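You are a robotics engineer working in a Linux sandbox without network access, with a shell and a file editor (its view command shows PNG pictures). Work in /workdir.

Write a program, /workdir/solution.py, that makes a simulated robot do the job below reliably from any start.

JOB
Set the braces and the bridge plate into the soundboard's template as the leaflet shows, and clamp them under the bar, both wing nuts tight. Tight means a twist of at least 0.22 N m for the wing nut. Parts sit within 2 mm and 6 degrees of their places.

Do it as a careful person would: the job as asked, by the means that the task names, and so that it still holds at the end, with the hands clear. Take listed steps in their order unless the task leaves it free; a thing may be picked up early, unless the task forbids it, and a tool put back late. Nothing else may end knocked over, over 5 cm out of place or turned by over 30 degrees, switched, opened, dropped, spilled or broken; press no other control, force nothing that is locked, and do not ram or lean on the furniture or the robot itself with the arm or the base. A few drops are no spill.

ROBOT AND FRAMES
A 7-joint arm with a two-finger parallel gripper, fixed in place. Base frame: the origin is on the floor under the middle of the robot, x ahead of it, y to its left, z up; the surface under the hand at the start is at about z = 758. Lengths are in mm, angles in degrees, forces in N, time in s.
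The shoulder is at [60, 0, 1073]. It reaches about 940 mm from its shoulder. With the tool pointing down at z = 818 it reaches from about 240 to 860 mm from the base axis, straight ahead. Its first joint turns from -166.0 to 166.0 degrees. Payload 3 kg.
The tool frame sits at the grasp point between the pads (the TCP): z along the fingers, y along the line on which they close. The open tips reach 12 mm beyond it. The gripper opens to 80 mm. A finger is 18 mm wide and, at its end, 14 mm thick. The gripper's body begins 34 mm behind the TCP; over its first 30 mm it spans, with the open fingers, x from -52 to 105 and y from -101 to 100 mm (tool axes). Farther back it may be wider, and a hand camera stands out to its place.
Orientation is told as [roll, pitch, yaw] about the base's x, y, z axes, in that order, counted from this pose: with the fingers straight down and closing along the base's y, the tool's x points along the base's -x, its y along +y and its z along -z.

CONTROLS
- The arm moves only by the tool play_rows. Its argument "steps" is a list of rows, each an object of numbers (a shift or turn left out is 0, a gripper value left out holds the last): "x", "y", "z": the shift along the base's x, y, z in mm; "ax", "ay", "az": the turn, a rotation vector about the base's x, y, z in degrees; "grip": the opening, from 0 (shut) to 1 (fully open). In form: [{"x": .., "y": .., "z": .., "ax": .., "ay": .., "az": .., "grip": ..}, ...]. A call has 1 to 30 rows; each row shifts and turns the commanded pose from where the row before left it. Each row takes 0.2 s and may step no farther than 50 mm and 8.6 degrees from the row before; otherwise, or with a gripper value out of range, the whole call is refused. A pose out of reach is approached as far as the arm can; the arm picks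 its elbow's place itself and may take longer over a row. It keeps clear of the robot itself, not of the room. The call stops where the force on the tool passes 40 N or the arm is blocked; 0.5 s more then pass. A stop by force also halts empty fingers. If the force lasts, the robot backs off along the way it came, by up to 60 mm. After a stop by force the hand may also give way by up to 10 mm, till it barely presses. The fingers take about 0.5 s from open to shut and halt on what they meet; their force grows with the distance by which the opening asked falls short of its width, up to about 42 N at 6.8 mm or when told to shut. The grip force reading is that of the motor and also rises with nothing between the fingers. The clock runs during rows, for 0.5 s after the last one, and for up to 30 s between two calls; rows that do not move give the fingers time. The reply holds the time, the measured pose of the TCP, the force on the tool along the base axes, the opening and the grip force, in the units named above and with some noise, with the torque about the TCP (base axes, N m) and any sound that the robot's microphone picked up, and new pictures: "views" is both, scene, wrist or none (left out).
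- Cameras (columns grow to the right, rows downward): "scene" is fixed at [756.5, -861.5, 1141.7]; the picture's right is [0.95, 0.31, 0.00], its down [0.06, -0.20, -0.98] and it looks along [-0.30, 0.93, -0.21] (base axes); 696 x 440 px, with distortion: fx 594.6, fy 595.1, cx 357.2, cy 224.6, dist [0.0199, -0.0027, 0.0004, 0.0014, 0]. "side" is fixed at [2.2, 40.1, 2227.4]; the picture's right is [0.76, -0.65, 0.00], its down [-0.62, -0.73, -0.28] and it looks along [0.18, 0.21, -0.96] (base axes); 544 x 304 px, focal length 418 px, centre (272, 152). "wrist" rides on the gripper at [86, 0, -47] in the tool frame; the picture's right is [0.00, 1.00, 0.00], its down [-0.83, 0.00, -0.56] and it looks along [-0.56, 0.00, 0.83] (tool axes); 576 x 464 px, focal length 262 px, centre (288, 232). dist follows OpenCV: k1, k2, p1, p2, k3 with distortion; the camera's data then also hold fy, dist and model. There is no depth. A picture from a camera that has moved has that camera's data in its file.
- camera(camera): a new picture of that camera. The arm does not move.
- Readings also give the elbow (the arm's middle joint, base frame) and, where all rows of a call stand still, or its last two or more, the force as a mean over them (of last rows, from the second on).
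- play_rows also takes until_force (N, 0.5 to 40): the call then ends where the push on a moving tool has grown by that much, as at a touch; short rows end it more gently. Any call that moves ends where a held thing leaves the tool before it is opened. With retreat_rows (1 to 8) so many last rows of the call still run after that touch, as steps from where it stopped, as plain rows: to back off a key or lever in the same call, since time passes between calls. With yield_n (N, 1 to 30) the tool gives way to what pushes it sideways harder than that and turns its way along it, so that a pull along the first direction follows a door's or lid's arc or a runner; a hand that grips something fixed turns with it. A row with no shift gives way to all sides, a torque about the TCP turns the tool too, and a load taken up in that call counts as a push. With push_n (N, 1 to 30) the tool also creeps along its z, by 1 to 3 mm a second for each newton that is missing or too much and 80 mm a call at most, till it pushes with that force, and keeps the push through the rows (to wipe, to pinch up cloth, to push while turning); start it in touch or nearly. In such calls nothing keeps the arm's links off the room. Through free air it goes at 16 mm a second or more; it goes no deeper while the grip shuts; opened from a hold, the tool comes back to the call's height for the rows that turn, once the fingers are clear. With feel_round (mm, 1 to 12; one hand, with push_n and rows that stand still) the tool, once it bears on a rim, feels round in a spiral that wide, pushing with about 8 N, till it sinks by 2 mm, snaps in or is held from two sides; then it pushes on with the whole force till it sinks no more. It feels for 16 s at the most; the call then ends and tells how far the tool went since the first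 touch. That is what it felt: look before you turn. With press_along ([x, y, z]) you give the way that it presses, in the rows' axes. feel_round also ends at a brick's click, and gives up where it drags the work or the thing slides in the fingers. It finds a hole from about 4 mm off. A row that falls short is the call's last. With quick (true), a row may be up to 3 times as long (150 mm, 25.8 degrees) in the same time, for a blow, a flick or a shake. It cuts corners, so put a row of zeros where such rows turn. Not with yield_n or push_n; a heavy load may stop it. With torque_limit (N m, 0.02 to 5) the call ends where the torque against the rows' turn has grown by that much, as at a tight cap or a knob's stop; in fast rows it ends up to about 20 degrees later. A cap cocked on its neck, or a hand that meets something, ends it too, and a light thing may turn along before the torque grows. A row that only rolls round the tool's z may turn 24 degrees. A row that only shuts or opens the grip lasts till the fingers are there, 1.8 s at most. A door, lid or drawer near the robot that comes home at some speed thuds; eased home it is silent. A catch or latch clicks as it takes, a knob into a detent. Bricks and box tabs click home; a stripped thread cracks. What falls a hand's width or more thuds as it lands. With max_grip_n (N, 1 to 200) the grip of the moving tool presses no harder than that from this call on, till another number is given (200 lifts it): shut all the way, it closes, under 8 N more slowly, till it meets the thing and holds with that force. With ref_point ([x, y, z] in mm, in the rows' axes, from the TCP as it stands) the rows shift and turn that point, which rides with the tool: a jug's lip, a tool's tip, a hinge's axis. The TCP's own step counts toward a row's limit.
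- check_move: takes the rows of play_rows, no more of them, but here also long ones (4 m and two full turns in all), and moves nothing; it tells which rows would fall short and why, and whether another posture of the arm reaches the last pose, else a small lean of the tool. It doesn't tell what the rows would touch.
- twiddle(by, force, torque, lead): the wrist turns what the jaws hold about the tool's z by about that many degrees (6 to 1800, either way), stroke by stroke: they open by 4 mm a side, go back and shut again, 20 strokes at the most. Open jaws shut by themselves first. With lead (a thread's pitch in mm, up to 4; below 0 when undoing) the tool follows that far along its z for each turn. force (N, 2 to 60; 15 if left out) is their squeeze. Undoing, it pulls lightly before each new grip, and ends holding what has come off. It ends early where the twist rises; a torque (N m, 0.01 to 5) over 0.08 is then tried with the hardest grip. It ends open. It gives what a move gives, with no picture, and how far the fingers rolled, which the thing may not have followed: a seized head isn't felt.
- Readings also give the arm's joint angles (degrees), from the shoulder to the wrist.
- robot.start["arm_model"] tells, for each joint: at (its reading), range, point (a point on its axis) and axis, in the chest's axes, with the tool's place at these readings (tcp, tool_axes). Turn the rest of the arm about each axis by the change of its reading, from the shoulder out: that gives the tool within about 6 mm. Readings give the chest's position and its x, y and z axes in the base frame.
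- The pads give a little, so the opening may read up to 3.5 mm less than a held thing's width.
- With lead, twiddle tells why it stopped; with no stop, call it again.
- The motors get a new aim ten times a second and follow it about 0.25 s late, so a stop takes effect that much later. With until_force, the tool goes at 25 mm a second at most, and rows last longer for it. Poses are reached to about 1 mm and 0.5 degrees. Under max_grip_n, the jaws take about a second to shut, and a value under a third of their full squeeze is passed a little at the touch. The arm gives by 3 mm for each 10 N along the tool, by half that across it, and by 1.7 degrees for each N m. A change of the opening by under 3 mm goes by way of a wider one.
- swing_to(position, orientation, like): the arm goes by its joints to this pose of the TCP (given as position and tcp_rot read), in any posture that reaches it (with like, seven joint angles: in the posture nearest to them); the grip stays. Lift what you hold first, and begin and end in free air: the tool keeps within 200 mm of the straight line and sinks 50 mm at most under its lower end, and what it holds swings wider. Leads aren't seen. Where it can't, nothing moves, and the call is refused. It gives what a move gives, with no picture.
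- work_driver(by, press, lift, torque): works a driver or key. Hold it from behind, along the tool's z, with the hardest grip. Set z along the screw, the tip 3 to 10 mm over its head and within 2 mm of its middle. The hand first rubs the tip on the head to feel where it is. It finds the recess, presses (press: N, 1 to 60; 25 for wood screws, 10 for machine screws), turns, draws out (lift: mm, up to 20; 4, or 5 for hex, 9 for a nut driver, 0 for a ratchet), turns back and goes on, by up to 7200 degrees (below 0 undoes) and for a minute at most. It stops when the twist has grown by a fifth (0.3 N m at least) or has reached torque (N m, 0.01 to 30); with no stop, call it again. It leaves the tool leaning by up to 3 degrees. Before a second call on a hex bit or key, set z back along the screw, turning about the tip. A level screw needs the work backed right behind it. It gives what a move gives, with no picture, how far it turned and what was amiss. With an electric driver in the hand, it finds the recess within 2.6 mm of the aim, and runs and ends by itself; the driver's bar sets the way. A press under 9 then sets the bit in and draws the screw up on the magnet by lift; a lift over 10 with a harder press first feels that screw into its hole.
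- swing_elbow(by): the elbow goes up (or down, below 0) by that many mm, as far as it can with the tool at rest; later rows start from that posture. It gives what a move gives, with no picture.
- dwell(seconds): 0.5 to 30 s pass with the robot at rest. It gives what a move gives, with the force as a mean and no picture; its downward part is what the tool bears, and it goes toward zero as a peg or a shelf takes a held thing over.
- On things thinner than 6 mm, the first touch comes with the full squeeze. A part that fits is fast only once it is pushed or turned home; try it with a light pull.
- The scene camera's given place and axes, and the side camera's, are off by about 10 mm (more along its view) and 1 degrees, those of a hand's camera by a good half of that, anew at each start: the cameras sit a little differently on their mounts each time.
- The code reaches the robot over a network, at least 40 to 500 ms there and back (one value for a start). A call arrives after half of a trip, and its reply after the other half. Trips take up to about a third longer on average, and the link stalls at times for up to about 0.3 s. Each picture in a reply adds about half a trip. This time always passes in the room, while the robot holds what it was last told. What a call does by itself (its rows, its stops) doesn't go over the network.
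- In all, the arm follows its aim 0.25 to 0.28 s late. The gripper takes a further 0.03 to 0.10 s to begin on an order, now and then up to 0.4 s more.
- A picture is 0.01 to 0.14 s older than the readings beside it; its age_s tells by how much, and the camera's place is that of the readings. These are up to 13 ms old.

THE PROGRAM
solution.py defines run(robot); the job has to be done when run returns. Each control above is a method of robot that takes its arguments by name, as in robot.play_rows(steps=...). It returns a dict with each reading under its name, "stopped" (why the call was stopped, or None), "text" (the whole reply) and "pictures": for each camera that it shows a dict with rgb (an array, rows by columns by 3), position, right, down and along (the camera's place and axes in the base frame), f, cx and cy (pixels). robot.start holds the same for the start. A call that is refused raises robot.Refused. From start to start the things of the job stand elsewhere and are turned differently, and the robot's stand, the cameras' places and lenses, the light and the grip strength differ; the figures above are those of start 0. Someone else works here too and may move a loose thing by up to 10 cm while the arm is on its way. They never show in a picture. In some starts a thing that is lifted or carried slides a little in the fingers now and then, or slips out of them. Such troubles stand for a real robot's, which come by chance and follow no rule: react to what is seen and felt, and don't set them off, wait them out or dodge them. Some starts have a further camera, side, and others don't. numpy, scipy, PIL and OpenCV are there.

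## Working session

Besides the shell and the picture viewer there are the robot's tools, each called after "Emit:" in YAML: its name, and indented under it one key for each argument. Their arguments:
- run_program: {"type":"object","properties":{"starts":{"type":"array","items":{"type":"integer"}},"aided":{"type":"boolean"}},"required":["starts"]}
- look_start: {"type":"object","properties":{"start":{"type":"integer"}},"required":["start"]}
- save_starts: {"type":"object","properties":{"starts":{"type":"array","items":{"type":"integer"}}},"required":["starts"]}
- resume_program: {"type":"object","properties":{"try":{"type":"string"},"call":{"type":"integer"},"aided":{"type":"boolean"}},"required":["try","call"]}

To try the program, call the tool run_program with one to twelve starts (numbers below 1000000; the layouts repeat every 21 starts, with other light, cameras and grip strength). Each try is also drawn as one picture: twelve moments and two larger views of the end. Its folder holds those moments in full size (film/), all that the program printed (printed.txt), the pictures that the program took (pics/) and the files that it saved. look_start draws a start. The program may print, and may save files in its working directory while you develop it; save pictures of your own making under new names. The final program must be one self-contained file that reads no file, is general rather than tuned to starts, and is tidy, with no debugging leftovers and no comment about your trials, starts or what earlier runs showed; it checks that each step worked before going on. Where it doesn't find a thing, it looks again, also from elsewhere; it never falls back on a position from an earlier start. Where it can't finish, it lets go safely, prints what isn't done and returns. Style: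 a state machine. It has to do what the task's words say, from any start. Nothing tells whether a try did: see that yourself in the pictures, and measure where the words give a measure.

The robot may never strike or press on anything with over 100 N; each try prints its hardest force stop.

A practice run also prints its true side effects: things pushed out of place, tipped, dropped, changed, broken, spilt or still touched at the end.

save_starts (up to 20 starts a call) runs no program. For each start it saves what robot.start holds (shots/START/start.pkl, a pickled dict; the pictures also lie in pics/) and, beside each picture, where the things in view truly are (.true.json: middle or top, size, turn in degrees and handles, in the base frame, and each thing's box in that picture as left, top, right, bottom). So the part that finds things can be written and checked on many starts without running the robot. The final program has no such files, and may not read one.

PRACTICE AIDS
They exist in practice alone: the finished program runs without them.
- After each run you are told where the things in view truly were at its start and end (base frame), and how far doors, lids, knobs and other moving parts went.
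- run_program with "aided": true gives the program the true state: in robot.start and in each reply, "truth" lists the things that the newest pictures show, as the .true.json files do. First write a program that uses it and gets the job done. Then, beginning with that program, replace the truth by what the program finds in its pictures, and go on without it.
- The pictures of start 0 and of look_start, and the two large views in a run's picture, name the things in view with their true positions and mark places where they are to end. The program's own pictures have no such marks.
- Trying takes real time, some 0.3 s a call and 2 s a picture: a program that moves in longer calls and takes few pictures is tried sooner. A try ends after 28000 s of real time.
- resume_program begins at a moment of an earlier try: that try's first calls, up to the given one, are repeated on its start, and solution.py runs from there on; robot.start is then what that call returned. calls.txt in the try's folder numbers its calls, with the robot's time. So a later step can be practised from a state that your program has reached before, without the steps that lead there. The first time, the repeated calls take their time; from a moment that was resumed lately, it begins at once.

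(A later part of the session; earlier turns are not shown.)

```bash
cd /workdir; python3 dev/health.py 058 | grep -v "to \[.* 170 " | cut -c1-200 | head -60; for r in runs/058_*; do awk '$2=="ease_in"{a=b;b=c;c=$0;s=1} $2!="ease_in"&&s==1{print a; print b; print c; print $0; exit}' $r/joints.txt | sed -e 's/\[[^]]*\] \[[^]]*\] //' | awk '{printf "%s:%s ", $1,$5}'; echo; done
```

```text
058_start265 {'search': 1, 'inspect': 2, 'recover': 1} short 0 |j3| 41.1 j7 -137.8 64.1 j6 -4.5
   seated: min support (0.56, 'finger') max off (1.07, 'short') hover (0.49, 'finger') feels []
    TROUBLE the part has left the hand
    trace finger brace from [235.19 20.14 55.5 ] to [134.23 49.72 55.8 ] 8 -> [181.68 37.97 21.83] [ -3.21 12.06 -10.56] 0.88 pics [32, 33, 34]
058_start266 {'slide_clear': 2, 'search': 5, 'inspect': 2, 'recover': 3} short 0 |j3| 33.8 j7 -163.2 67.5 j6 11.7
   seated: min support (0.6, 'finger') max off (0.97, 'finger') hover (0.56, 'wing') feels [['red-marked', 4]]
    trace long tone ba from [-243.5 19.68 0. ] to [-250.76 6.55 -0. ] 87 -> [-251.08 9.52 -0.39] [ 0.61 -0.01 86.83] 0.75 pics [23, 24, 25]
    trace flat neck gr from [338.17 139.63 0. ] to [328.34 116.64 0. ] -23 -> [326.31 114.18 -0.17] [ -0.96 -0.01 -23.44] 0.95 pics [45, 46, 47]
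    TROUBLE the part has left the hand
    trace clamp bar from [-33.8 -88.11 75.31] to [ 1.12 0.65 75.8 ] 0 -> [-15.89 -86.54 33.09] [ 3.62 4.02 -8.7 ] 0.68 pics [59, 60, 61]
    TROUBLE the part has left the hand
    trace wing nut from [405.04 -63.05 22. ] to [ 327.39 -120.14 22.4 ] 123 -> [395.39 -67.83 0.11] [ 0.67 -0.38 131.74] 0.86 pics [70, 71, 72]
    TROUBLE the part has left the hand
    trace wing nut from [252.36 55.28 0. ] to [255.84 40.17 22.1 ] 34 -> [253.06 49.1 0.16] [ -0.6 0.35 -133.76] 0.8 pics [75, 76, 77]
058_start267 {'slide_clear': 2, 'search': 2} short 0 |j3| 145.8 j7 -149.6 71.5 j6 -1.0
   seated: min support (0.64, 'clamp') max off (0.95, 'clamp') hover (0.37, 'blue-marked') feels []
    play ease_in/press {'push_n': 4, 'press_along': [0, 0, -1]} in row 4: the force on the tool passed its limit at 40 N (the readings are from af [-0.08 0.4 1.4 -0.11 0. -0
    trace blue-marked from [-490.96 -38.14 0. ] to [-446.21 -33.4 0. ] -84 -> [-444.67 -33.02 -0.82] [ -0.3 -0.05 -84. ] 0.93 pics [20, 21, 22]
    trace long tone ba from [-410.93 121.19 0. ] to [-407.87 86.33 0. ] 69 -> [-409.08 87.52 -0.43] [ 0.49 -0.06 69.37] 0.92 pics [27, 28, 29]
058_start268 {'slide_clear': 2, 'search': 2} short 0 |j3| 40.6 j7 -138.9 75.8 j6 -2.0
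   seated: min support (0.63, 'clamp') max off (1.38, 'clamp') hover (0.37, 'blue-marked') feels []
    trace long tone ba from [-477.64 61.67 0. ] to [-464.92 53.73 0. ] 58 -> [-464.69 53.09 -1.26] [ 0.81 0.46 58.03] 0.93 pics [23, 24, 25]
    trace finger brace from [244.6 0.13 0. ] to [255.84 -9.8 -0. ] -54 -> [253.76 -8.63 -0.4 ] [ -0.28 -0.14 -53.75] 0.87 pics [42, 43, 44]
058_start269 {'survey': 2, 'recover': 1} short 0 |j3| 39.3 j7 -134.1 63.5 j6 7.4
   seated: min support (0.65, 'clamp') max off (0.88, 'finger') hover (0.0, 'finger') feels []
    TROUBLE the finger brace is not where it was
058_start270 {'slide_clear': 2, 'search': 2} short 0 |j3| 31.8 j7 -136.9 67.3 j6 -4.1
   seated: min support (0.64, 'clamp') max off (0.96, 'clamp') hover (0.37, 'long') feels []
    trace long tone ba from [-501.49 -30.76 0. ] to [-450.16 -133.66 -0. ] -89 -> [-478.64 -85.93 -1.27] [ -0.81 -0.16 -89.28] 0.91 pics [23, 24, 25]
    trace long tone ba from [-478.64 -85.93 -1.27] to [-453.52 -85.61 -1.27] -89 -> [-452.48 -85.42 -0.62] [ -1.46 0.15 -88.85] 0.91 pics [27, 28, 29]
058_start271 {'slide_clear': 3, 'put_aside': 1, 'search': 4, 'survey': 2, 'recover': 1} short 0 |j3| 34.1 j7 -139.4 59.1 j6 1.5
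   seated: min support (0.62, 'clamp') max off (0.92, 'bridge') hover (0.0, 'finger') feels []
    TROUBLE the finger brace is not where it was
    trace finger brace from [373.46 179.4 0. ] to [271.4 154.7 -0. ] -12 -> [271.87 157.19 -1.03] [ 0.85 -0.01 -9.46] 0.95 pics [50, 51, 52]
    trace finger brace from [271.87 157.19 -1.03] to [269.39 142.3 -1.03] -9 -> [269.02 134.22 -0.84] [ 0.5 0.12 173.2 ] LYING 0.92 pics [54, 55, 56]
    trace finger brace from [-213.02 -79.88 34.86] to [-213.02 -79.88 34.86] -90 -> [-217.57 -78.38 17.39] [ -0.14 -0.38 -90. ] 0.79 pics [58, 59, 60]
    trace wide shoulde from [-483.36 36.73 0. ] to [-462.32 23.23 0. ] 57 -> [-458.04 20.45 -1.16] [ 0.44 0.22 58.55] 0.93 pics [68, 69, 70]
058_start272 {'slide_clear': 3, 'search': 4} short 0 |j3| 42.7 j7 -146.9 83.3 j6 0.7
   seated: min support (0.61, 'clamp') max off (1.55, 'finger') hover (0.5, 'clamp') feels []
    trace blue-marked from [-277.19 -11.92 0. ] to [-283.44 -25.55 -0. ] 91 -> [-283.24 -23.85 -0.31] [-0.06 0. 91.06] 0.89 pics [20, 21, 22]
    trace short tone b from [306.67 116.21 0. ] to [310.92 101.83 0. ] 16 -> [311.13 101.67 0.07] [-0.23 -0.01 16.43] 0.92 pics [30, 31, 32]
    trace finger brace from [-30.7 92.7 20.5] to [-30.7 92.7 20.5] 45 -> [-31.25 93.03 20.48] [ 0.09 0.09 45.11] 0.9 pics [58, 59, 60]
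    trace wing nut from [248.85 -95.04 0. ] to [ 260.84 -104.05 0. ] 68 -> [ 259.66 -103.47 0.26] [ 0.48 -0.13 67.74] 0.78 pics [66, 67, 68]
97.4:777.0] 98.2:777.0] 99.0:777.9] 100.0:778.0] 
100.1:777.0] 100.9:777.0] 101.8:777.7] 103.0:777.7] 
108.1:778.7] 109.6:777.1] 110.7:777.8] 112.0:777.7] 
113.2:776.9] 114.3:777.2] 115.5:777.3] 117.0:778.3] 
99.8:777.0] 100.6:777.0] 101.5:777.7] 102.5:777.7] 
107.5:776.7] 108.4:776.7] 109.3:777.8] 110.4:777.7] 
98.1:776.8] 99.0:776.8] 99.8:777.7] 100.9:777.7] 
117.3:777.0] 118.6:777.0] 119.8:777.0] 121.4:777.9] 
```

```bash
cd /workdir && cat dev/src/10_model.py dev/src/20_view.py
```

```text
"""Dry fit of a soundboard: set the bridge plate and the braces, then clamp them under the bar.

Lengths are in mm and angles in degrees. Poses are 4 x 4 matrices. Once the hand camera is
calibrated they are given in the board frame: its origin lies on the bench under the middle of
the work board, x points to the neck end, y to the side of the red dot, and z up.
"""
from collections import namedtuple
from contextlib import suppress
from dataclasses import dataclass, replace
from functools import cache, cached_property
from itertools import product

import cv2
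import numpy as np
from numpy.linalg import inv, norm
from scipy.ndimage import gaussian_filter1d, map_coordinates
from scipy.optimize import least_squares
from scipy.spatial.transform import Rotation


class Trouble(Exception):
    """A step did not work."""


# ---------------------------------------------------------------------------- geometry

def pose(x=0.0, y=0.0, z=0.0, yaw=0.0, pitch=0.0, roll=0.0):
    matrix = np.eye(4)
    matrix[:3, :3] = Rotation.from_euler('xyz', [roll, pitch, yaw], degrees=True).as_matrix()
    matrix[:3, 3] = x, y, z
    return matrix


def motion(step):
    """The pose of a shift and a rotation vector, given as six numbers."""
    matrix = np.eye(4)
    matrix[:3, :3] = Rotation.from_rotvec(step[3:], degrees=True).as_matrix()
    matrix[:3, 3] = step[:3]
    return matrix


def step_between(start, end):
    """The shift and the rotation vector from one pose to another, in their common frame."""
    turn = Rotation.from_matrix(end[:3, :3] @ start[:3, :3].T).as_rotvec(degrees=True)
    return np.r_[end[:3, 3] - start[:3, 3], turn]


def stepped(start, step):
    """The inverse of step_between."""
    end = motion(step)
    end[:3, :3] = end[:3, :3] @ start[:3, :3]
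    end[:3, 3] += start[:3, 3]
    return end


def raised(start, height):
    return pose(z=height) @ start


def apply(matrix, points):
    return np.asarray(points, float) @ matrix[:3, :3].T + matrix[:3, 3]


def bearing(vector):
    return float(np.degrees(np.arctan2(vector[1], vector[0])))


def wrap(angle):
    return (angle + 180) % 360 - 180


def rectangle(length, width):
    return np.array([[-1, -1], [1, -1], [1, 1], [-1, 1]]) * [length / 2, width / 2]


def circle(radius, corners):
    angles = np.arange(corners) * 2 * np.pi / corners
    return radius * np.c_[np.cos(angles), np.sin(angles)]


def at_height(points, z):
    return np.c_[points, np.broadcast_to(z, len(points))]


def lattice(xs, ys, zs, spacing):
    """Points that fill a box."""
    axes = [np.linspace(low, high, int(np.ceil((high - low) / spacing)) + 1)
            for low, high in (xs, ys, zs)]
    return np.stack(np.meshgrid(*axes), -1).reshape(-1, 3)


class Prism:
    """A convex polygon drawn out along a vector."""

    def __init__(self, polygon, extent):
        polygon = np.asarray(polygon, float)
        n = len(polygon)
        self.corners = np.r_[polygon, polygon + extent]
        faces = [range(n), range(n, 2 * n)]
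        faces += [(i, (i + 1) % n, n + (i + 1) % n, n + i) for i in range(n)]
        self.faces = [self.corners[list(face)] for face in faces]
        normals = []
        for face in self.faces:
            normal = np.cross(face[1] - face[0], face[2] - face[1])
            outward = np.sign(normal @ (face.mean(0) - self.corners.mean(0)))
            normals.append(normal * outward / norm(normal))
        self.normals = np.array(normals)
        # Each edge: its two corners and its two faces.
        self.edges = [edge for i in range(n) for edge in (
            (i, (i + 1) % n, 0, 2 + i), (n + i, n + (i + 1) % n, 1, 2 + i),
            (i, n + i, 2 + i, 2 + (i - 1) % n))]

    def moved(self, matrix):
        polygon, far_end = np.split(apply(matrix, self.corners), 2)
        return Prism(polygon, far_end[0] - polygon[0])


def slab(outline, bottom, top):
    return Prism(at_height(outline, bottom), (0, 0, top - bottom))


def upright(profile, width):
    """A prism whose profile stands in the x-z plane."""
    return Prism([(x, -width / 2, z) for x, z in profile], (0, width, 0))


# ---------------------------------------------------------------------------- the kit

@dataclass(frozen=True, eq=False)
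class Kind:
    """A kind of part. Its frame: x along its length, the origin in the middle of its underside."""
    name: str
    length: float
    width: float
    height: float
    solids: tuple
    colour: str = 'spruce'
    mark: str = None
    toppled_from: 'Kind' = None
    tilt: float = 0.0       # of a toppled nut's axis, from the vertical toward x

    def top(self, x):
        """Its height at x along its length."""
        if self.colour != 'spruce' or self.toppled_from:
            return self.height
        half = self.length / 2
        return float(np.interp(abs(x), [half - taper(self.length), half], [self.height, BRACE_END]))


def taper(length):
    return min(38.0, 0.3 * length)


def brace_profile(length, height):
    end, flat = length / 2, length / 2 - taper(length)
    return np.array([(-end, 0), (end, 0), (end, BRACE_END), (flat, height), (-flat, height),
                     (-end, BRACE_END)])


def brace(name, length, width, height, mark=None):
    solids = [upright(brace_profile(length, height), width)]
    if mark:
        solids.append(slab(rectangle(16, width) + (MARK_X, 0), height - 6, height))
    return Kind(name, length, width, height, tuple(solids), mark=mark)


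def set_down(solids, turn):
    """A turn, raised so that the solids turned by it touch the floor."""
    return raised(turn, -min(apply(turn, solid.corners)[:, 2].min() for solid in solids))


def toppled_nut(tilt, roll):
    turn = set_down(NUT.solids, pose(roll=roll) @ pose(pitch=tilt) @ pose(z=-HUB_HEIGHT, yaw=90))
    solids = tuple(solid.moved(turn) for solid in NUT.solids)
    size = np.ptp(np.concatenate([solid.corners for solid in solids]), axis=0)
    return Kind(NUT.name, *np.round(size).astype(int).tolist(), solids, NUT.colour, None, NUT, tilt)


@cache
def postures(kind):
    """A kind of part, upright and as it may lie after a fall.

    A tall brace lies on its side (its foot toward -y) or on its back, a nut on both wings or on one.
    """
    if kind is NUT:
        return [kind, toppled_nut(123, 0), toppled_nut(90, 20), toppled_nut(90, -20)]
    if kind.colour != 'spruce' or kind.width > kind.height:
        return [kind]
    name, length, width, height = kind.name, kind.length, kind.width, kind.height
    on_side = slab(brace_profile(length, height) - (0, height / 2), 0, width)
    on_back = upright((0, height) - brace_profile(length, height), width)
    return [kind, Kind(name, length, height, width, (on_side,), toppled_from=kind),
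            Kind(name, length, width, height, (on_back,), toppled_from=kind)]


def plate_outline(margin=0.0):
    long, short = 60 + margin * 2.41, 36 + margin * 0.41
    return np.array([(-long, -12 - margin), (long, -12 - margin),
                     (short, 12 + margin), (-short, 12 + margin)])


def wing(side):
    return upright([(side * x, z) for x, z in
                    [(7, 0.8), (11.8, 3.1), (18.9, 12.3), (18.5, 18.5), (14, 18.9), (7, 9.6)]], 2.8)


BRACE_END = 7.0
MARK_X, NOTCH_X, NOTCH_DEPTH = 66.0, 30.0, 8.0
HUB_HEIGHT = 9.5
RED = brace('red-marked cross brace', 230, 8, 16, 'red')
BLUE = brace('blue-marked cross brace', 230, 8, 16, 'blue')
SHOULDER = brace('wide shoulder brace', 160, 12, 16)
LONG_BAR = brace('long tone bar', 150, 8, 16)
SHORT_BAR = brace('short tone bar', 118, 8, 16)
GRAFT = brace('flat neck graft', 96, 18, 9)
FINGER = brace('finger brace', 40, 7, 13)
PLATE = Kind('bridge plate', 120, 24, 5, (slab(plate_outline(), 0, 5),), 'red')
CLAMP = Kind('clamp bar', 434, 28, 18, (slab(rectangle(434, 28), 0, 18),), 'brown')
NUT = Kind('wing nut', 38, 16, 19, (slab(circle(8, 12), 0, HUB_HEIGHT), wing(1), wing(-1)), 'steel')
REST = Kind('bridge plate rest', 100, 36, 14,
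            (slab(rectangle(100, 36), 0, 4),
             *(slab(rectangle(5, 28) + (x, 0), 4, 14) for x in (-26, 26))), 'brown')

LEAFLET_SLOPE = 0.51
BOARD_TOP, SLOT_FLOOR, TEMPLATE_TOP, BLOCK_TOP, STUD_TOP = 18.0, 20.5, 24.0, 36.2, 68.0
SLOT_PLAY = 0.5
STUD_X = (-202.0, 202.0)
BOARD_SIZE = (450, 284)
FIXTURE = [slab(rectangle(*BOARD_SIZE), 0, BOARD_TOP),
           *(slab(rectangle(24, 28) + (x, 0), BOARD_TOP, BLOCK_TOP) for x in STUD_X),
           *(slab(circle(4, 8) + (x, 0), BLOCK_TOP, STUD_TOP) for x in STUD_X)]
HALF_TEMPLATE = np.array([(-175, 30), (-171, 60), (-150, 99), (-120, 122), (-90, 129), (-50, 127), (-25, 117),
                          (25, 87), (48, 82), (120, 96), (148, 89), (166, 71), (174, 35)])
TEMPLATE = np.r_[HALF_TEMPLATE, HALF_TEMPLATE[::-1] * (1, -1)]
SOUND_HOLE = circle(34, 24) + (76, 0)
THREAD_PITCH = 1.25
DOTS = {'red': np.array([60, 59.5, TEMPLATE_TOP]), 'blue': np.array([60, -59.5, TEMPLATE_TOP])}
CROSSING = np.array([18.05, 0.0])

# The leaflet's order. Within its last step for braces the low graft goes first, since a finger
# does not fit between the two.
SLOTS = [
    (PLATE, pose(-48, 0, SLOT_FLOOR, -90)),
    (RED, pose(-3.16, -21.21, SLOT_FLOOR, 45)),
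    (BLUE, pose(-3.16, 21.21, SLOT_FLOOR, -45)),
    (LONG_BAR, pose(-98, 6, SLOT_FLOOR, -75)),
    (SHORT_BAR, pose(-130, -14, SLOT_FLOOR, -72)),
    (FINGER, pose(-30.7, 92.7, SLOT_FLOOR, 45)),
    (FINGER, pose(-2.44, 64.43, SLOT_FLOOR, 45)),
    (FINGER, pose(-30.7, -92.7, SLOT_FLOOR, -45)),
    (FINGER, pose(-2.44, -64.43, SLOT_FLOOR, -45)),
    (GRAFT, pose(153.1, 0, SLOT_FLOOR, 90)),
    (SHOULDER, pose(126.1, 0, SLOT_FLOOR, 90)),
]
CLAMP_SEAT = pose(z=BLOCK_TOP)


@dataclass(eq=False)
class Thing:
    """A part as it was last seen."""
    kind: Kind
    pose: np.ndarray

    @property
    def corners(self):
        return [apply(self.pose, solid.corners) for solid in self.kind.solids]

    @property
    def stance(self):
        """Its pose without any tilt about its length, as it will be between the pads."""
        middle, axis = pose(z=self.kind.height / 2), self.pose[:3, 0]
        pitch = -np.degrees(np.arcsin(axis[2]))
        return pose(*(self.pose @ middle)[:3, 3], bearing(axis), pitch) @ inv(middle)

    @property
    def underside(self):
        x, y = self.kind.length / 2, self.kind.width / 2
        return apply(self.pose, lattice((-x, x), (-y, y), (0, 0), 4))


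# ---------------------------------------------------------------------------- the hand

DOWN = np.diag([-1.0, 1.0, -1.0, 1.0])
NOMINAL_MOUNT = np.array([[0, -0.8267, -0.5626, 85.7], [1, 0, 0, 0],
                          [0, -0.5626, 0.8267, -47.3], [0, 0, 0, 1]])
FULL_GAP = 80.0
TIP = 12.2
PAD_HALF_WIDTH = 9.0
# Sections of a finger: z, its inner and its outer face from the pad, and half of its width.
FINGER_LEVELS = [(TIP, 0, 14, 9), (-7, 0, 15, 9), (-26, 4, 28, 11), (-45, 0, 28, 12)]


def hand_pose(x, y, z, heading, pitch=0.0, roll=0.0):
    """The tool pointing down, its camera looking toward the heading."""
    return pose(x, y, z, heading, pitch, roll) @ DOWN


def heading_and_lean(tool):
    """Splits a tool pose into a turn about the vertical and a lean (a rotation vector)."""
    axis = np.cross([0, 0, -1.0], tool[:3, 2])
    lean = axis / max(norm(axis), 1e-9) * np.degrees(np.arccos(np.clip(-tool[2, 2], -1, 1)))
    level = Rotation.from_rotvec(-lean, degrees=True).apply(-tool[:3, 0])
    return bearing(level), lean


def finger_blocks(gap):
    """Convex pieces that enclose the two fingers, as corner points in the tool frame."""
    return [np.array([(sx * half, side * (gap / 2 + y), z) for z, inner, outer, half in pair
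                      for y in (inner, outer) for sx in (-1, 1)])
            for side in (-1, 1) for pair in zip(FINGER_LEVELS, FINGER_LEVELS[1:])]


# ---------------------------------------------------------------------------- pictures

class View:
    """A picture of the hand camera, with the camera's pose.

    The robot works that pose out from a stated mount, which differs from the true one.
    """

    def __init__(self, shot, gap, stated_mount, board, mount):
        self.rgb = np.ascontiguousarray(shot['rgb'])
        self.focal = np.array([shot['f'], shot.get('fy', shot['f'])], float)
        self.centre = np.array([shot['cx'], shot['cy']], float) - 0.5
        self.lens = np.c_[np.r_[np.diag(self.focal), [[0, 0]]], np.r_[self.centre, 1]]
        if np.any(shot.get('dist', 0)):
            self.rgb = cv2.undistort(self.rgb, self.lens, np.array(shot['dist'], float))
        reported = np.eye(4)
        axes = np.c_[shot['right'], shot['down'], shot['along']]
        reported[:3, :3] = Rotation.from_matrix(axes).as_matrix()
        reported[:3, 3] = shot['position']
        self.tool_in_base = reported @ inv(stated_mount)
        self.gap, self.stated_mount = gap, stated_mount
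        self.locate(board, mount)

    def locate(self, board, mount):
        self.tool = inv(board) @ self.tool_in_base
        self.camera = self.tool @ mount
        self.eye = self.camera[:3, 3]
        for name in ('open_area', 'fixture', 'tint', 'bare'):
            self.__dict__.pop(name, None)

    def project(self, points):
        local = (np.asarray(points, float) - self.eye) @ self.camera[:3, :3]
        return local[..., :2] / np.maximum(local[..., 2:], 1e-3) * self.focal + self.centre

    def ground(self, pixel, z):
        """The point at height z that a pixel shows."""
        ray = self.camera[:3, :3] @ np.r_[(pixel - self.centre) / self.focal, 1]
        return self.eye + ray * (z - self.eye[2]) / min(ray[2], -1e-3)

    def silhouette(self, point_sets, grow=0):
        """The mask of the convex hulls of some sets of points."""
        mask = np.zeros(self.rgb.shape[:2], np.uint8)
        for points in point_sets:
            depth = (points - self.eye) @ self.camera[:3, 2]
            if depth.max() < 10:
                continue
            near, far = points[depth < 10], points[depth >= 10]
            cuts = [a + (b - a) * (10 - da) / (db - da) for a, da in zip(near, depth[depth < 10])
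                    for b, db in zip(far, depth[depth >= 10])]
            pixels = self.project(np.array([*far, *cuts]))
            hull = cv2.convexHull(np.round(pixels * 8).astype(np.int32))
            cv2.fillConvexPoly(mask, hull, 1, shift=3)
        return grown(mask, grow)

    @cached_property
    def open_area(self):
        """The pixels that the hand itself does not cover."""
        blocks = finger_blocks(self.gap) + [lattice((-32, 32), (-100, 100), (-60, -34), 200)]
        area = ~self.silhouette([apply(self.tool, block) for block in blocks], 3)
        area[:3] = area[-3:] = area[:, :3] = area[:, -3:] = False
        return area

    @cached_property
    def lab(self):
        return cv2.cvtColor(self.rgb.astype(np.float32) / 255, cv2.COLOR_RGB2Lab)

    @cached_property
    def log_rgb(self):
        return np.log(cv2.GaussianBlur(self.rgb.astype(np.float32), (0, 0), 0.6) + 12)

    @cached_property
    def fixture(self):
        """The pixels of the work board and its studs."""
        return self.silhouette([solid.corners for solid in FIXTURE], 2)

    @cached_property
    def tint(self):
        """How much redder, and how much bluer, each pixel is than the green bench."""
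        chroma = self.log_rgb[..., [0, 2]] - self.log_rgb[..., [1]]
        bench = self.silhouette([lattice((-540, 540), (-220, 260), (0, 0), 2000)])
        samples = chroma[bench & self.open_area & ~self.fixture]
        if len(samples) < 500:
            return np.ones_like(chroma)
        tone = np.median(samples[samples[:, 0] <= np.median(samples[:, 0])], axis=0)
        return chroma - np.median(samples[norm(samples - tone, axis=1) < 0.08], axis=0)

    @cached_property
    def bare(self):
        """The pixels that show the bare bench."""
        green = (np.abs(self.tint[..., 0]) < 0.075) & (np.abs(self.tint[..., 1]) < 0.1)
        green &= self.log_rgb[..., 0] < np.log(250 + 12)    # overexposed wood has the bench's tint
        light = self.log_rgb[..., 1]
        usual = (cv2.blur(light * green, (15, 15)) /
                 np.maximum(cv2.blur(green.astype(np.float32), (15, 15)), 1e-3))
        return green & (np.abs(light - usual) < 0.2)

    def shows(self, points, area=None):
        return sample(self.open_area if area is None else area, self.project(points))


def grown(mask, radius):
    """A mask dilated by a radius in pixels, or eroded if the radius is negative."""
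    kernel = cv2.getStructuringElement(cv2.MORPH_ELLIPSE, (2 * abs(radius) + 1,) * 2)
    return (cv2.dilate if radius >= 0 else cv2.erode)(mask.astype(np.uint8), kernel).astype(bool)


def sample(image, pixels):
    """The image's values at the nearest pixels; zero outside of it."""
    columns, rows = np.moveaxis(np.round(np.clip(pixels, -1, 1e4)).astype(int), -1, 0)
    inside = (columns >= 0) & (columns < image.shape[1]) & (rows >= 0) & (rows < image.shape[0])
    values = image[rows * inside, columns * inside]
    values[~inside] = 0
    return values


def find_edges(view, pixels, normals, reach, brighter=False):
    """Looks for an edge along each normal. Returns its pixel and its strength (0: none)."""
    offsets = np.arange(-reach - 2, reach + 2.01, 0.25)
    along = normals[:, ::-1] * [1, -1]
    line = pixels[:, None] + normals[:, None] * offsets[:, None]
    spots = np.stack([line + side * along[:, None] for side in (-0.7, 0.7)])
    spots = np.moveaxis(spots[..., ::-1], -1, 0)
    slopes = []
    for channel, weight in enumerate((1,) if brighter else (1, 2, 2)):
        profile = map_coordinates(view.lab[..., channel], spots, order=1, mode='nearest').mean(0)
        slopes.append(4 * weight * gaussian_filter1d(profile, 2.5, axis=1, order=1))
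    slope = slopes[0] if brighter else norm(slopes, axis=0)
    middle = slope[:, 8:-8]
    peaks = (middle >= slope[:, 7:-9]) & (middle > slope[:, 9:-7]) & (middle > 0)
    merit = peaks * np.sqrt(np.abs(middle)) * np.exp(-0.5 * (offsets[8:-8] / reach) ** 2)
    best, rows = merit.argmax(1) + 8, np.arange(len(pixels))
    before, at, after = (slope[rows, best + k] for k in (-1, 0, 1))
    fine = np.clip(0.5 * (before - after) / np.minimum(before - 2 * at + after, -1e-6), -1, 1)
    found = pixels + normals * (offsets[best] + 0.25 * fine)[:, None]
    return found, np.where(merit.max(1) > 0, at, 0)


def image_normals(view, points, tangents, inward):
    """Unit normals of projected edges, on the side where the inward vectors point."""
    pixels = view.project(points)
    along = view.project(points + 0.1 * tangents) - pixels
    normals = along[:, ::-1] * [-1, 1] / np.maximum(norm(along, axis=1, keepdims=True), 1e-9)
    side = np.sum(normals * (view.project(points + 0.1 * inward) - pixels), axis=1)
    return pixels, normals * np.where(side < 0, -1, 1)[:, None]


# ---------------------------------------------------------------------------- the template

def coloured_spots(view, colour):
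    """Pixels of small spots that are redder or bluer than what lies round them."""
    red, green, blue = np.moveaxis(view.log_rgb, -1, 0)
    tint = red - green if colour == 'red' else blue - red
    kernel = cv2.getStructuringElement(cv2.MORPH_RECT, (31, 31))
    excess = cv2.morphologyEx(tint, cv2.MORPH_TOPHAT, kernel)
    strong = (excess > 0.3) & (tint > (0.5 if colour == 'red' else 0.05)) & view.open_area
    strong &= view.lab[..., 0] > 18
    count, _, stats, centres = cv2.connectedComponentsWithStats(strong.astype(np.uint8))
    return [centres[i] for i in range(1, count)
            if 8 <= stats[i, 4] <= 700 and max(stats[i, 2:4]) <= 2.5 * min(stats[i, 2:4])]


def slot_rims():
    """Points along the slots' outlines, with tangents and normals that point into the slots."""
    points, tangents = [], []
    for kind, seat in SLOTS:
        outline = (plate_outline(SLOT_PLAY) if kind is PLATE else
                   rectangle(kind.length + 2 * SLOT_PLAY, kind.width + 2 * SLOT_PLAY))
        outline = apply(seat, at_height(outline, 0))
        for a, b in zip(outline, np.roll(outline, -1, 0)):
            length = norm(b - a)
            margin = 2.5 if length < 20 else 6
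            for s in np.linspace(margin, length - margin, max(2, int(length / 6))):
                points.append(a + (b - a) * s / length)
                tangents.append((b - a) / length)
    points, tangents = np.array(points), np.array(tangents)
    keep = norm(points[:, :2] - CROSSING, axis=1) > 13
    return points[keep], tangents[keep], np.cross([0, 0, 1], tangents[keep])


def match_template(view, reach):
    """Finds the borders of the slots' pale floors. Returns points, normals, pixels and a share."""
    points, tangents, inward = slot_rims()
    wall_seen = np.sum((view.eye - points) * inward, axis=1) > 0
    points[:, 2] = np.where(wall_seen, SLOT_FLOOR, TEMPLATE_TOP)
    seen = view.shows(points)
    pixels, normals = image_normals(view, points[seen], tangents[seen], inward[seen])
    found, strength = find_edges(view, pixels, normals, reach, brighter=True)
    good = strength > 4
    return points[seen][good], normals[good], found[good], good.sum() / max(seen.sum(), 100)


def spot_board(view):
    """The board's pose from a pair of dots whose surroundings match the template, or None."""
    best, best_share = None, 0.45
    for red, blue in product(coloured_spots(view, 'red'), coloured_spots(view, 'blue')):
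        drop = 100 * norm(DOTS['red'] - DOTS['blue']) / max(
            norm(view.ground(red, view.eye[2] - 100) - view.ground(blue, view.eye[2] - 100)), 1e-3)
        if not 680 < view.eye[2] - drop < 850:
            continue
        a, b = (view.ground(pixel, view.eye[2] - drop) for pixel in (red, blue))
        board = pose(*a, bearing(a - b) - 90) @ pose(*-DOTS['red'])
        view.locate(board, view.stated_mount)
        share = match_template(view, 2.5)[3]
        view.locate(np.eye(4), view.stated_mount)
        if share > best_share:
            best, best_share = board, share
    return best


def calibrate(views, board):
    """Finds the board's pose and the camera's true mount from several views of the template."""
    def unpack(x):
        return board @ pose(*x[:4]), views[0].stated_mount @ motion(x[4:])

    def misfit(x, matches):
        new_board, mount = unpack(x)
        errors = [x[4:] / [300, 300, 300, 30, 30, 30]]
        for view, points, normals, pixels in matches:
            view.locate(new_board, mount)
            errors.append(np.sum((view.project(points) - pixels) * normals, axis=1))
        return np.concatenate(errors)

    matches = []
    for view, (colour, dot) in product(views, DOTS.items()):
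        expected = view.project(dot)
        spot = min(coloured_spots(view, colour), key=lambda p: norm(p - expected), default=None)
        if spot is not None and norm(spot - expected) < 70:
            matches.append((view, np.array([dot, dot]), np.eye(2), np.array([spot, spot])))
    if len(matches) < 6:
        raise Trouble('the dots on the template are not seen')
    x = least_squares(misfit, np.zeros(10), args=(matches,), loss='soft_l1').x
    for reach in (3, 2, 1.5):
        for view in views:
            view.locate(*unpack(x))
        matches = [(view, *match_template(view, reach)[:3]) for view in views]
        x = least_squares(misfit, x, args=(matches,), loss='cauchy', f_scale=0.3).x
    errors = np.abs(misfit(x, matches))
    if np.sum(errors < 0.6) < 100 * len(views):
        raise Trouble('the template does not match the pictures')
    return unpack(x)
```

```bash
cd /workdir && cat dev/src/30_fit.py dev/src/35_trace.py
```

```text
# ---------------------------------------------------------------------------- fitting parts

def outline(thing, eye):
    """Points on a thing's silhouette and on the rim of its upper faces, in its own frame.

    Each comes with its tangent, an inward vector and whether it lies on that rim.
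    """
    eye = apply(inv(thing.pose), eye)
    samples = []
    for solid in thing.kind.solids:
        facing = np.array([(eye - face[0]) @ n > 0 for face, n in zip(solid.faces, solid.normals)])
        upper = facing & (solid.normals @ thing.pose[2, :3] > 0.7) & (not thing.kind.tilt)
        for first, second, left, right in solid.edges:
            rim = upper[left] != upper[right]
            if rim or facing[left] != facing[right]:
                a, b = solid.corners[[first, second]]
                count = int(max(np.sqrt(norm(b - a)), norm(b - a) / 12))
                face = left if (upper if rim else facing)[left] else right
                inward = solid.faces[face].mean(0) - (a + b) / 2
                samples += [(a + (b - a) * (k + 1) / (count + 1), (b - a) / norm(b - a), inward, rim)
                            for k in range(count)]
    return [np.array(column) for column in zip(*samples)]


def four_sides(kind, points, tangents):
    """Masks that sort the points of an outline into the two ends and the two flanks."""
    end = np.abs(points[:, 0]) > (6 if kind.colour == 'steel' else kind.length / 2 - 1)
    if kind is PLATE:
        end |= np.abs(tangents[:, 1]) > 0.5
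    return [end & (points[:, 0] > 0), end & (points[:, 0] < 0),
            ~end & (points[:, 1] > 0), ~end & (points[:, 1] <= 0)]


Match = namedtuple('Match', 'points tangents rim normals pixels strength')


def match_outline(thing, view, reach):
    """Looks for a thing's outline in a view."""
    points, tangents, inward, rim = outline(thing, view.eye)
    turn = thing.pose[:3, :3].T
    places = apply(thing.pose, points)
    pixels, normals = image_normals(view, places, tangents @ turn, inward @ turn)
    in_slot = np.all(np.abs(places - (0, 0, SLOT_FLOOR)) < (170, 120, 2.5), axis=1)
    seen = sample(view.open_area, pixels) & ~in_slot
    if len(thing.kind.solids) > 1:
        seen &= rim | ~sample(view.silhouette(thing.corners), pixels - 2 * normals)
    return Match(points[seen], tangents[seen], rim[seen], normals[seen],
                 *find_edges(view, pixels[seen], normals[seen], reach))


def fit(thing, views, slack, reaches=(3, 2, 1.5)):
    """Moves a thing onto its edges in some views, and tells how well they bear it out (0 to 1).

    The slack is the likely error of its shift and turn, along its own axes.
    """
    def misfit(x):
        place = thing.pose @ motion(x * slack)
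        return np.concatenate([
            np.sum((view.project(apply(place, match.points)) - match.pixels) * match.normals, axis=1)
            for view, match in zip(views, matches)])

    x = np.zeros(6)
    for reach in reaches:
        moved = Thing(thing.kind, thing.pose @ motion(x * slack))
        matches = [match_outline(moved, view, reach) for view in views]
        points, tangents, rim, _, _, strength = map(np.concatenate, zip(*matches))
        weight = (strength > 4) * np.where(rim, 1, 0.5)
        if np.count_nonzero(weight) < 6:
            return thing, 0.0
        x = least_squares(lambda x: np.r_[misfit(x) * weight, 0.3 * x], x,
                          loss='cauchy', f_scale=0.5, max_nfev=12).x
    borne = (weight > 0) & (np.abs(misfit(x)) < 0.9)
    shares = [max((borne[group].sum() + 0.5) / (group.sum() + 1)
                  for group in (side, side & rim, side & ~rim) if group.sum() >= side.sum() / 3)
              for side in four_sides(thing.kind, points, tangents)]
    return Thing(thing.kind, thing.pose @ motion(x * slack)), float(np.prod(shares) ** 0.5)


def near_views(views, point):
    """The views that show a point best."""
    on_board = point[2] >= BOARD_TOP
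    showing = [view for view in views
               if view.shows(point[None], view.open_area & (on_board | ~view.fixture))[0]]
    return sorted(showing, key=lambda view: norm((view.eye - point) * (1.5, 1.5, 1)))[:3]


def views_of(thing, views):
    """The views that show a thing's two ends best."""
    ends = apply(thing.pose, [(side * 0.4 * thing.kind.length, 0, 0) for side in (-1, 1)])
    return list(dict.fromkeys(view for end in ends for view in near_views(views, end)))


def tint_at(views, points):
    """The median tint of some points."""
    values = [sample(view.tint, view.project(points))[view.shows(points)] for view in views]
    values = np.concatenate([np.zeros((0, 2)), *values])
    return np.median(values, axis=0) if len(values) else np.full(2, np.nan)


def core(thing):
    """Points well inside a thing, solid by solid."""
    return [np.concatenate([corners.mean(0) + share * (corners - corners.mean(0))
                            for share in (0.3, 0.6)]) for corners in thing.corners]


def filling(thing, views):
    """The share of a thing's emptiest solid that is seen to cover the bench."""
    shares = []
    for points in core(thing):
        seen = sum(view.shows(points).sum() for view in views)
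        covered = sum(view.shows(points, view.open_area & ~view.bare).sum() for view in views)
        shares.append(covered / max(seen, 1))
    return min(shares)


def has_colour(thing, views):
    red, blue = tint_at(views, core(thing)[0])
    ranges = {'spruce': (-0.05, 0.42, -0.32, 0.3), 'brown': (0.22, 0.62, -0.3, 0.05),
              'red': (0.42, 1.5, -0.3, 0.2)}[thing.kind.colour]
    return ranges[0] < red < ranges[1] and ranges[2] < blue < ranges[3]


def has_mark(thing, views):
    """Whether a cross brace shows its mark at the right end."""
    red, blue = tint_at(views, core(thing)[1])
    return red > 0.5 if thing.kind.mark == 'red' else blue > 0.25


# ---------------------------------------------------------------------------- the bench

MAP_ORIGIN, MAP_SHAPE = np.array([-720.0, -340.0]), (760, 1440)
ON_FLAT = (4, 4, 0, 0, 0, 4)
WING_YAWS = range(0, 180, 6)


def on_map(view, image, z):
    """Lays an image onto the map, whose cells are 1 mm wide, at a height."""
    homography = view.lens @ (inv(view.camera) @ pose(*MAP_ORIGIN, z))[:3, [0, 1, 3]]
    blend = cv2.INTER_NEAREST if image.dtype == np.uint8 else cv2.INTER_LINEAR
    return cv2.warpPerspective(image, homography, MAP_SHAPE[::-1], flags=cv2.WARP_INVERSE_MAP | blend)


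def carve(views, z):
    """Maps of where the views show room, and where matter, at a height."""
    free, filled = np.zeros((2, *MAP_SHAPE), bool)
    for view in views:
        labels = np.where(view.bare, 1, 2 * ~view.fixture) * view.open_area
        cells = on_map(view, labels.astype(np.uint8), z)
        free |= cells == 1
        filled |= cells == 2
    return free, filled & ~free


def footprint(point_sets, grow=0):
    """The map of the convex hulls of some sets of points."""
    mask = np.zeros(MAP_SHAPE, np.uint8)
    for points in point_sets:
        hull = cv2.convexHull(np.round((points[:, :2] - MAP_ORIGIN) * 8).astype(np.int32))
        cv2.fillConvexPoly(mask, hull, 1, shift=3)
    return grown(mask, grow)


def find_leaflet(free):
    """The leaflet stands behind the board, where a straight edge of its width hides the bench."""
    border = np.array([(x, 0) for x in np.linspace(-200, 200, 21)] +
                      [(x, y) for x in (-210, 210) for y in (8, 16, 24, 32)], float)
    inward = np.where(border[:, 1:] == 0, (0, 1), -np.sign(border) * (1, 0))
    room = cv2.GaussianBlur(free.astype(np.float32), (0, 0), 2)
    places = lattice((-200, 200), (140, 330), (0, 0), 2)[:, None, :2] - MAP_ORIGIN
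    best = []
    for yaw in range(-25, 26):
        turn = pose(yaw=yaw)[:2, :2].T
        inner, outer = (sample(room, places + (border + side * inward) @ turn) for side in (3, -3))
        score = np.mean(outer - inner, axis=1)
        best.append((score.max(), yaw, *(places[score.argmax(), 0] + MAP_ORIGIN)))
    score, yaw, x, y = max(best)
    if score < 0.3:
        raise Trouble('the leaflet is not seen')
    return pose(x, y, 0, yaw)


def blob_directions(blob):
    """The directions of a blob's long straight borders."""
    contour = max(cv2.findContours(blob, cv2.RETR_EXTERNAL, cv2.CHAIN_APPROX_NONE)[0], key=len)
    box = cv2.boxPoints(cv2.minAreaRect(contour))
    corners = cv2.approxPolyDP(contour, 2.5, True)[:, 0]
    sides = sorted(np.roll(corners, -1, 0) - corners, key=norm, reverse=True)
    directions = [bearing(max(box[1] - box[0], box[2] - box[1], key=norm))]
    for side in sides:
        if norm(side) > 25 and all(abs(wrap(2 * (bearing(side) - d))) > 8 for d in directions):
            directions.append(bearing(side))
    return directions[:4]


def guesses(kind, blob, free, origin):
    """Poses in which a kind of part would fill a blob of the map."""
    merit = np.float32(np.where(blob, 1, -2.0 * free))
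    centre = np.array(blob.shape[::-1]) / 2
    length, width = (REST.length, PLATE.width) if kind is PLATE else (kind.length, kind.width)
    places = []
    for yaw in blob_directions(blob):
        turn = cv2.getRotationMatrix2D(tuple(centre), yaw, 1)
        level = cv2.warpAffine(merit, turn, blob.shape[::-1])
        means = cv2.blur(cv2.GaussianBlur(level, (0, 0), 2.5), (length | 1, width | 1),
                         borderType=cv2.BORDER_CONSTANT)
        _, best, _, peak = cv2.minMaxLoc(means)
        if best > 0.0:
            x, y = origin + cv2.invertAffineTransform(turn) @ (*peak, 1)
            flips = (0, 180) if kind.mark or kind is PLATE else (0,)
            heights = (REST.height, 0) if kind is PLATE else (0,)
            places += [pose(x, y, z, yaw + flip) for flip in flips for z in heights]
    return places


def find_nuts(views, region):
    """A wing nut's flanks mirror the bench, so it is found by the bright ring round its hole."""
    ring = np.zeros((13, 13), np.uint8)
    ring[tuple(np.round(circle(6, 6) + 6).astype(int).T)] = 1
    total, weight = np.zeros((2, *MAP_SHAPE), np.float32)
    rows, columns = np.ogrid[:MAP_SHAPE[0], :MAP_SHAPE[1]]
    for view in views:
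        x, y = view.eye[:2] - MAP_ORIGIN
        steep = (view.eye[2] ** 2 / (view.eye[2] ** 2 + (columns - x) ** 2 + (rows - y) ** 2)) ** 2
        light = cv2.blur(on_map(view, view.log_rgb[..., 0], HUB_HEIGHT), (2, 2))
        seen = on_map(view, grown(view.open_area, -8).astype(np.uint8), HUB_HEIGHT) * steep
        total += seen * np.clip(cv2.erode(light, ring) - light, 0, 0.6)
        weight += seen
    merit = cv2.GaussianBlur(total / (weight + 0.2), (0, 0), 1) * grown(region, -7)
    peaks = np.argwhere((merit > 0.06) & (merit == cv2.dilate(merit, np.ones((15, 15)))))
    found = []
    for row, column in sorted(peaks, key=lambda peak: -merit[tuple(peak)])[:25]:
        place = pose(*(MAP_ORIGIN + (column, row)))
        near = near_views(views, raised(place, HUB_HEIGHT)[:3, 3])
        if near:
            nut = Thing(NUT, place @ pose(yaw=WING_YAWS[wing_contrasts(place, near).argmax()]))
            found.append(fit(nut, near, (2, 2, 0, 0, 0, 4), (2, 1.5)))
    return [(nut, min(1.5 * support, 1)) for nut, support in found if support > 0.35]


def wing_contrasts(place, views):
    """How much the upper edges of both wings stand out from what lies beside them, for each yaw."""
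    edge = np.array([(11, 0, 15), (13, 0, 18), (15, 0, 20), (16.5, 0, 20), (18, 0, 19.5)])
    contrasts = []
    for yaw, side in product(WING_YAWS, (0, 180)):
        points = [apply(place @ pose(yaw=yaw + side), edge + (0, y, 0)) for y in (0, -4, 4)]
        values = [[sample(view.log_rgb[..., 0], view.project(line)) for line in points] for view in views]
        on, left, right = np.moveaxis(values, 1, 0)
        contrasts.append(np.mean(np.clip(np.abs(on - (left + right) / 2), 0, 0.5)))
    return np.sqrt(np.reshape(contrasts, (-1, 2)).prod(1))


def find_things(views, wanted, region):
    """Finds parts of the wanted kinds (a list, with repeats) within a region of the map."""
    free, filled = carve(views, 3)
    filled = cv2.morphologyEx((filled & region).astype(np.uint8), cv2.MORPH_OPEN, np.ones((2, 2)))
    count, labels, stats, _ = cv2.connectedComponentsWithStats(grown(filled, 1).astype(np.uint8))
    found = find_nuts(views, region) if NUT in wanted else []
    for i in range(1, count):
        left, top, width, height, area = stats[i]
        size = int(np.hypot(width, height)) + 24
        corner = np.array([left + (width - size) // 2, top + (height - size) // 2])
        shift = np.c_[np.eye(2), -corner]
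        blob, room = (cv2.warpAffine(mask.astype(np.uint8), shift, (size, size))
                      for mask in (labels == i, free))
        for kind in dict.fromkeys(wanted):
            if kind is NUT or area < 0.15 * kind.length * kind.width or size < 0.8 * kind.length:
                continue
            things = [Thing(kind, place) for place in guesses(kind, blob, room, MAP_ORIGIN + corner)]
            for thing in things:
                near = views_of(thing, views)
                if near and filling(thing, near) > 0.5 and (not kind.mark or has_mark(thing, near)):
                    seen, support = fit(thing, near, ON_FLAT)
                    found.append((seen, support * (1 if has_colour(seen, near) else 0.5)))
    ranked = []
    for thing, support in found:
        cells = footprint(thing.corners, 3)
        blob_area = stats[np.setdiff1d(labels[cells], 0), 4].sum()
        ranked.append((support * np.clip(1.5 * cells.sum() / (blob_area + 1), 0.5, 1), thing))
    things, taken = [], np.zeros(MAP_SHAPE, bool)
    for score, thing in sorted(ranked, key=lambda pair: -pair[0]):
        cells = footprint(thing.corners)
        needed = wanted.count(thing.kind) > sum(other.kind is thing.kind for other in things)
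        if score > 0.3 and needed and taken[cells].mean() < 0.2:
            things.append(thing)
            taken |= cells
    return things


# ---------------------------------------------------------------------------- a strayed part

EDGE_BINS = 12
ANYHOW = (2, 2, 2, 3, 2, 3)
NEAR_SEAT = (1.5, 1.5, 2, 2, 2, 1)
# Poses tried, their spreads in mm, the blur in pixels, and how many are kept.
SEARCH_ROUNDS = [(30000, (2, 5, 10, 20), 3, 100), (6000, (1, 2, 5), 2, 20), (3000, (0.5, 1), 1.5, 6)]


def edge_distances(view):
    """Distances to the nearest edge, as one picture for each direction, one below the other."""
    smooth = cv2.GaussianBlur(view.lab * np.float32((1, 2, 2)), (0, 0), 0.8)
    across, down = (cv2.Sobel(smooth, cv2.CV_32F, *order) for order in ((1, 0), (0, 1)))
    channel = (across ** 2 + down ** 2).argmax(2)[..., None]
    across, down = (np.take_along_axis(slope, channel, 2)[..., 0] for slope in (across, down))
    edges = cv2.Canny(across.astype(np.int16), down.astype(np.int16), 10, 20, L2gradient=True) > 0
    direction = np.degrees(np.arctan2(across, -down))
    askew = [np.abs(wrap(2 * direction - 360 * k / EDGE_BINS)) > 36 for k in range(EDGE_BINS)]
    return np.concatenate([cv2.distanceTransform(np.uint8(~edges | mask), cv2.DIST_L2, 5) for mask in askew])


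def settle(kind, places, terrain):
    """The poses in which a part would rest on the terrain at some places (x, y, yaw)."""
    along = np.linspace(3 - kind.length / 2, kind.length / 2 - 3, max(kind.length // 6, 9))
    axes = np.c_[np.cos(np.radians(places[:, 2])), np.sin(np.radians(places[:, 2]))]
    ground = sample(terrain, places[:, None, :2] + along[:, None] * axes[:, None] - MAP_ORIGIN)
    slopes = np.linspace(-1, 1, 21) * np.abs(np.linspace(-1, 1, 21)) * min(0.6, 40 / kind.length)
    heights = np.array([(ground - slope * along).max(1) + abs(slope) for slope in slopes])
    pitch = -np.degrees(np.arctan(slopes[heights.argmin(0)]))
    poses = np.tile(np.eye(4), (len(places), 1, 1))
    poses[:, :3, :3] = Rotation.from_euler('yz', np.c_[pitch, places[:, 2]], degrees=True).as_matrix()
    poses[:, :3, 3] = np.c_[places[:, :2], heights.min(0)]
    return poses


def can_rest(thing, terrain):
    """Whether a thing is fairly level, below the studs' tops and no deeper than a slot allows."""
    points = apply(thing.pose, lattice(np.array([-0.5, 0.5]) * thing.kind.length, (0, 0), (0, 0), 2))
    sunk = np.median(sample(terrain, points[:, :2] - MAP_ORIGIN) - points[:, 2])
    return thing.pose[2, 2] > 0.7 and thing.pose[2, 3] < STUD_TOP + 4 and sunk < 5.5


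def edge_merit(kind, poses, views, distances, blur):
    """How near the rim of a part's top comes to edges in the views, for many poses."""
    points, tangents, _, _ = outline(Thing(kind, np.eye(4)), (0, 0, 1e4))
    sides = [np.flatnonzero(side) for side in four_sides(kind, points, tangents)]
    shares = []
    for side in (side[::len(side) // 6 + 1] for side in sides):
        rim, ahead = (np.swapaxes(poses[:, :3, :3] @ local.T + poses[:, :3, 3:], 1, 2)
                      for local in (points[side], points[side] + tangents[side]))
        near, seen = 0.1, 1
        for view, distance in zip(views, distances):
            pixels = view.project(rim)
            shown = sample(view.open_area, pixels)
            right, down = np.moveaxis(view.project(ahead) - pixels, -1, 0)
            direction = np.round(np.arctan2(down, right) / np.pi * EDGE_BINS) % EDGE_BINS
            pixels[..., 1] += direction * len(view.rgb)
            near += np.sum(shown / (1 + (sample(distance, pixels) / blur) ** 2), axis=1)
            seen += shown.sum(1)
        shares.append(near / seen)
    return np.sqrt(shares[0] * shares[1]) * shares[2] * shares[3]


def trace(kind, trail, views, terrain):
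    """Searches round a trail of poses for a part at rest. Returns it and its support."""
    chance = np.random.default_rng(0)
    ground = cv2.dilate(terrain, np.ones((7, 7)))
    distances = [edge_distances(view) for view in views]
    step = np.array([1, 1, 115 / kind.length])
    found = []
    for posture in postures(kind):
        places = np.array([(*place[:2, 3], bearing(place[:3, 0]) + flip) for place in trail
                           for flip in ((0, 180) if posture.toppled_from else (0,))])
        for count, spreads, blur, keep in SEARCH_ROUNDS:
            scatter = chance.normal(size=(count, 3)) * chance.choice(spreads, (count, 1))
            places = chance.choice(places, count) + scatter * step
            poses = settle(posture, places, ground)
            order = np.argsort(-edge_merit(posture, poses, views, distances, blur))
            distinct = np.unique(np.round(places[order] / (6 * step)), axis=0, return_index=True)[1]
            best = order[np.sort(distinct)[:keep]]
            places, poses = places[best], poses[best]
        found += [fit(Thing(posture, place), views, ANYHOW, (5, 3, 2, 1.5)) for place in poses]
    found = [(thing, support * min(2 * filling(thing, views), 1) *
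              (can_rest(thing, terrain) and not is_empty_slot(thing, views))) for thing, support in found]
    thing, support = max(found, key=lambda pair: pair[1] * (pair[0].pose[2, 2] ** 4 if kind is NUT else 1))
    if thing.kind.mark:
        ways = [thing, Thing(kind, thing.pose @ pose(yaw=180))]
        thing = max(ways, key=lambda way: hue(kind.mark, core(way)[1], views))
    return thing, support


def hue(colour, points, views):
    """How strongly some points show red or blue."""
    pixels = [sample(view.log_rgb, view.project(points))[view.shows(points)] for view in views]
    red, green, blue = np.concatenate([np.zeros((1, 3)), *pixels]).mean(0)
    return red - green if colour == 'red' else blue - red


def is_empty_slot(thing, views):
    """The plate's slot has nearly the plate's own outline, but not its colour."""
    return thing.kind is PLATE and hue(PLATE.colour, core(thing)[0], views) < 0.45


def fit_in_seat(kind, seat, views):
    """Looks for a part in or near a seat. Returns it and its support."""
    thing, support = fit(Thing(kind, seat), views, NEAR_SEAT, (7, 4, 2, 1.5))
    return thing, 0.0 if is_empty_slot(thing, views) else support
```

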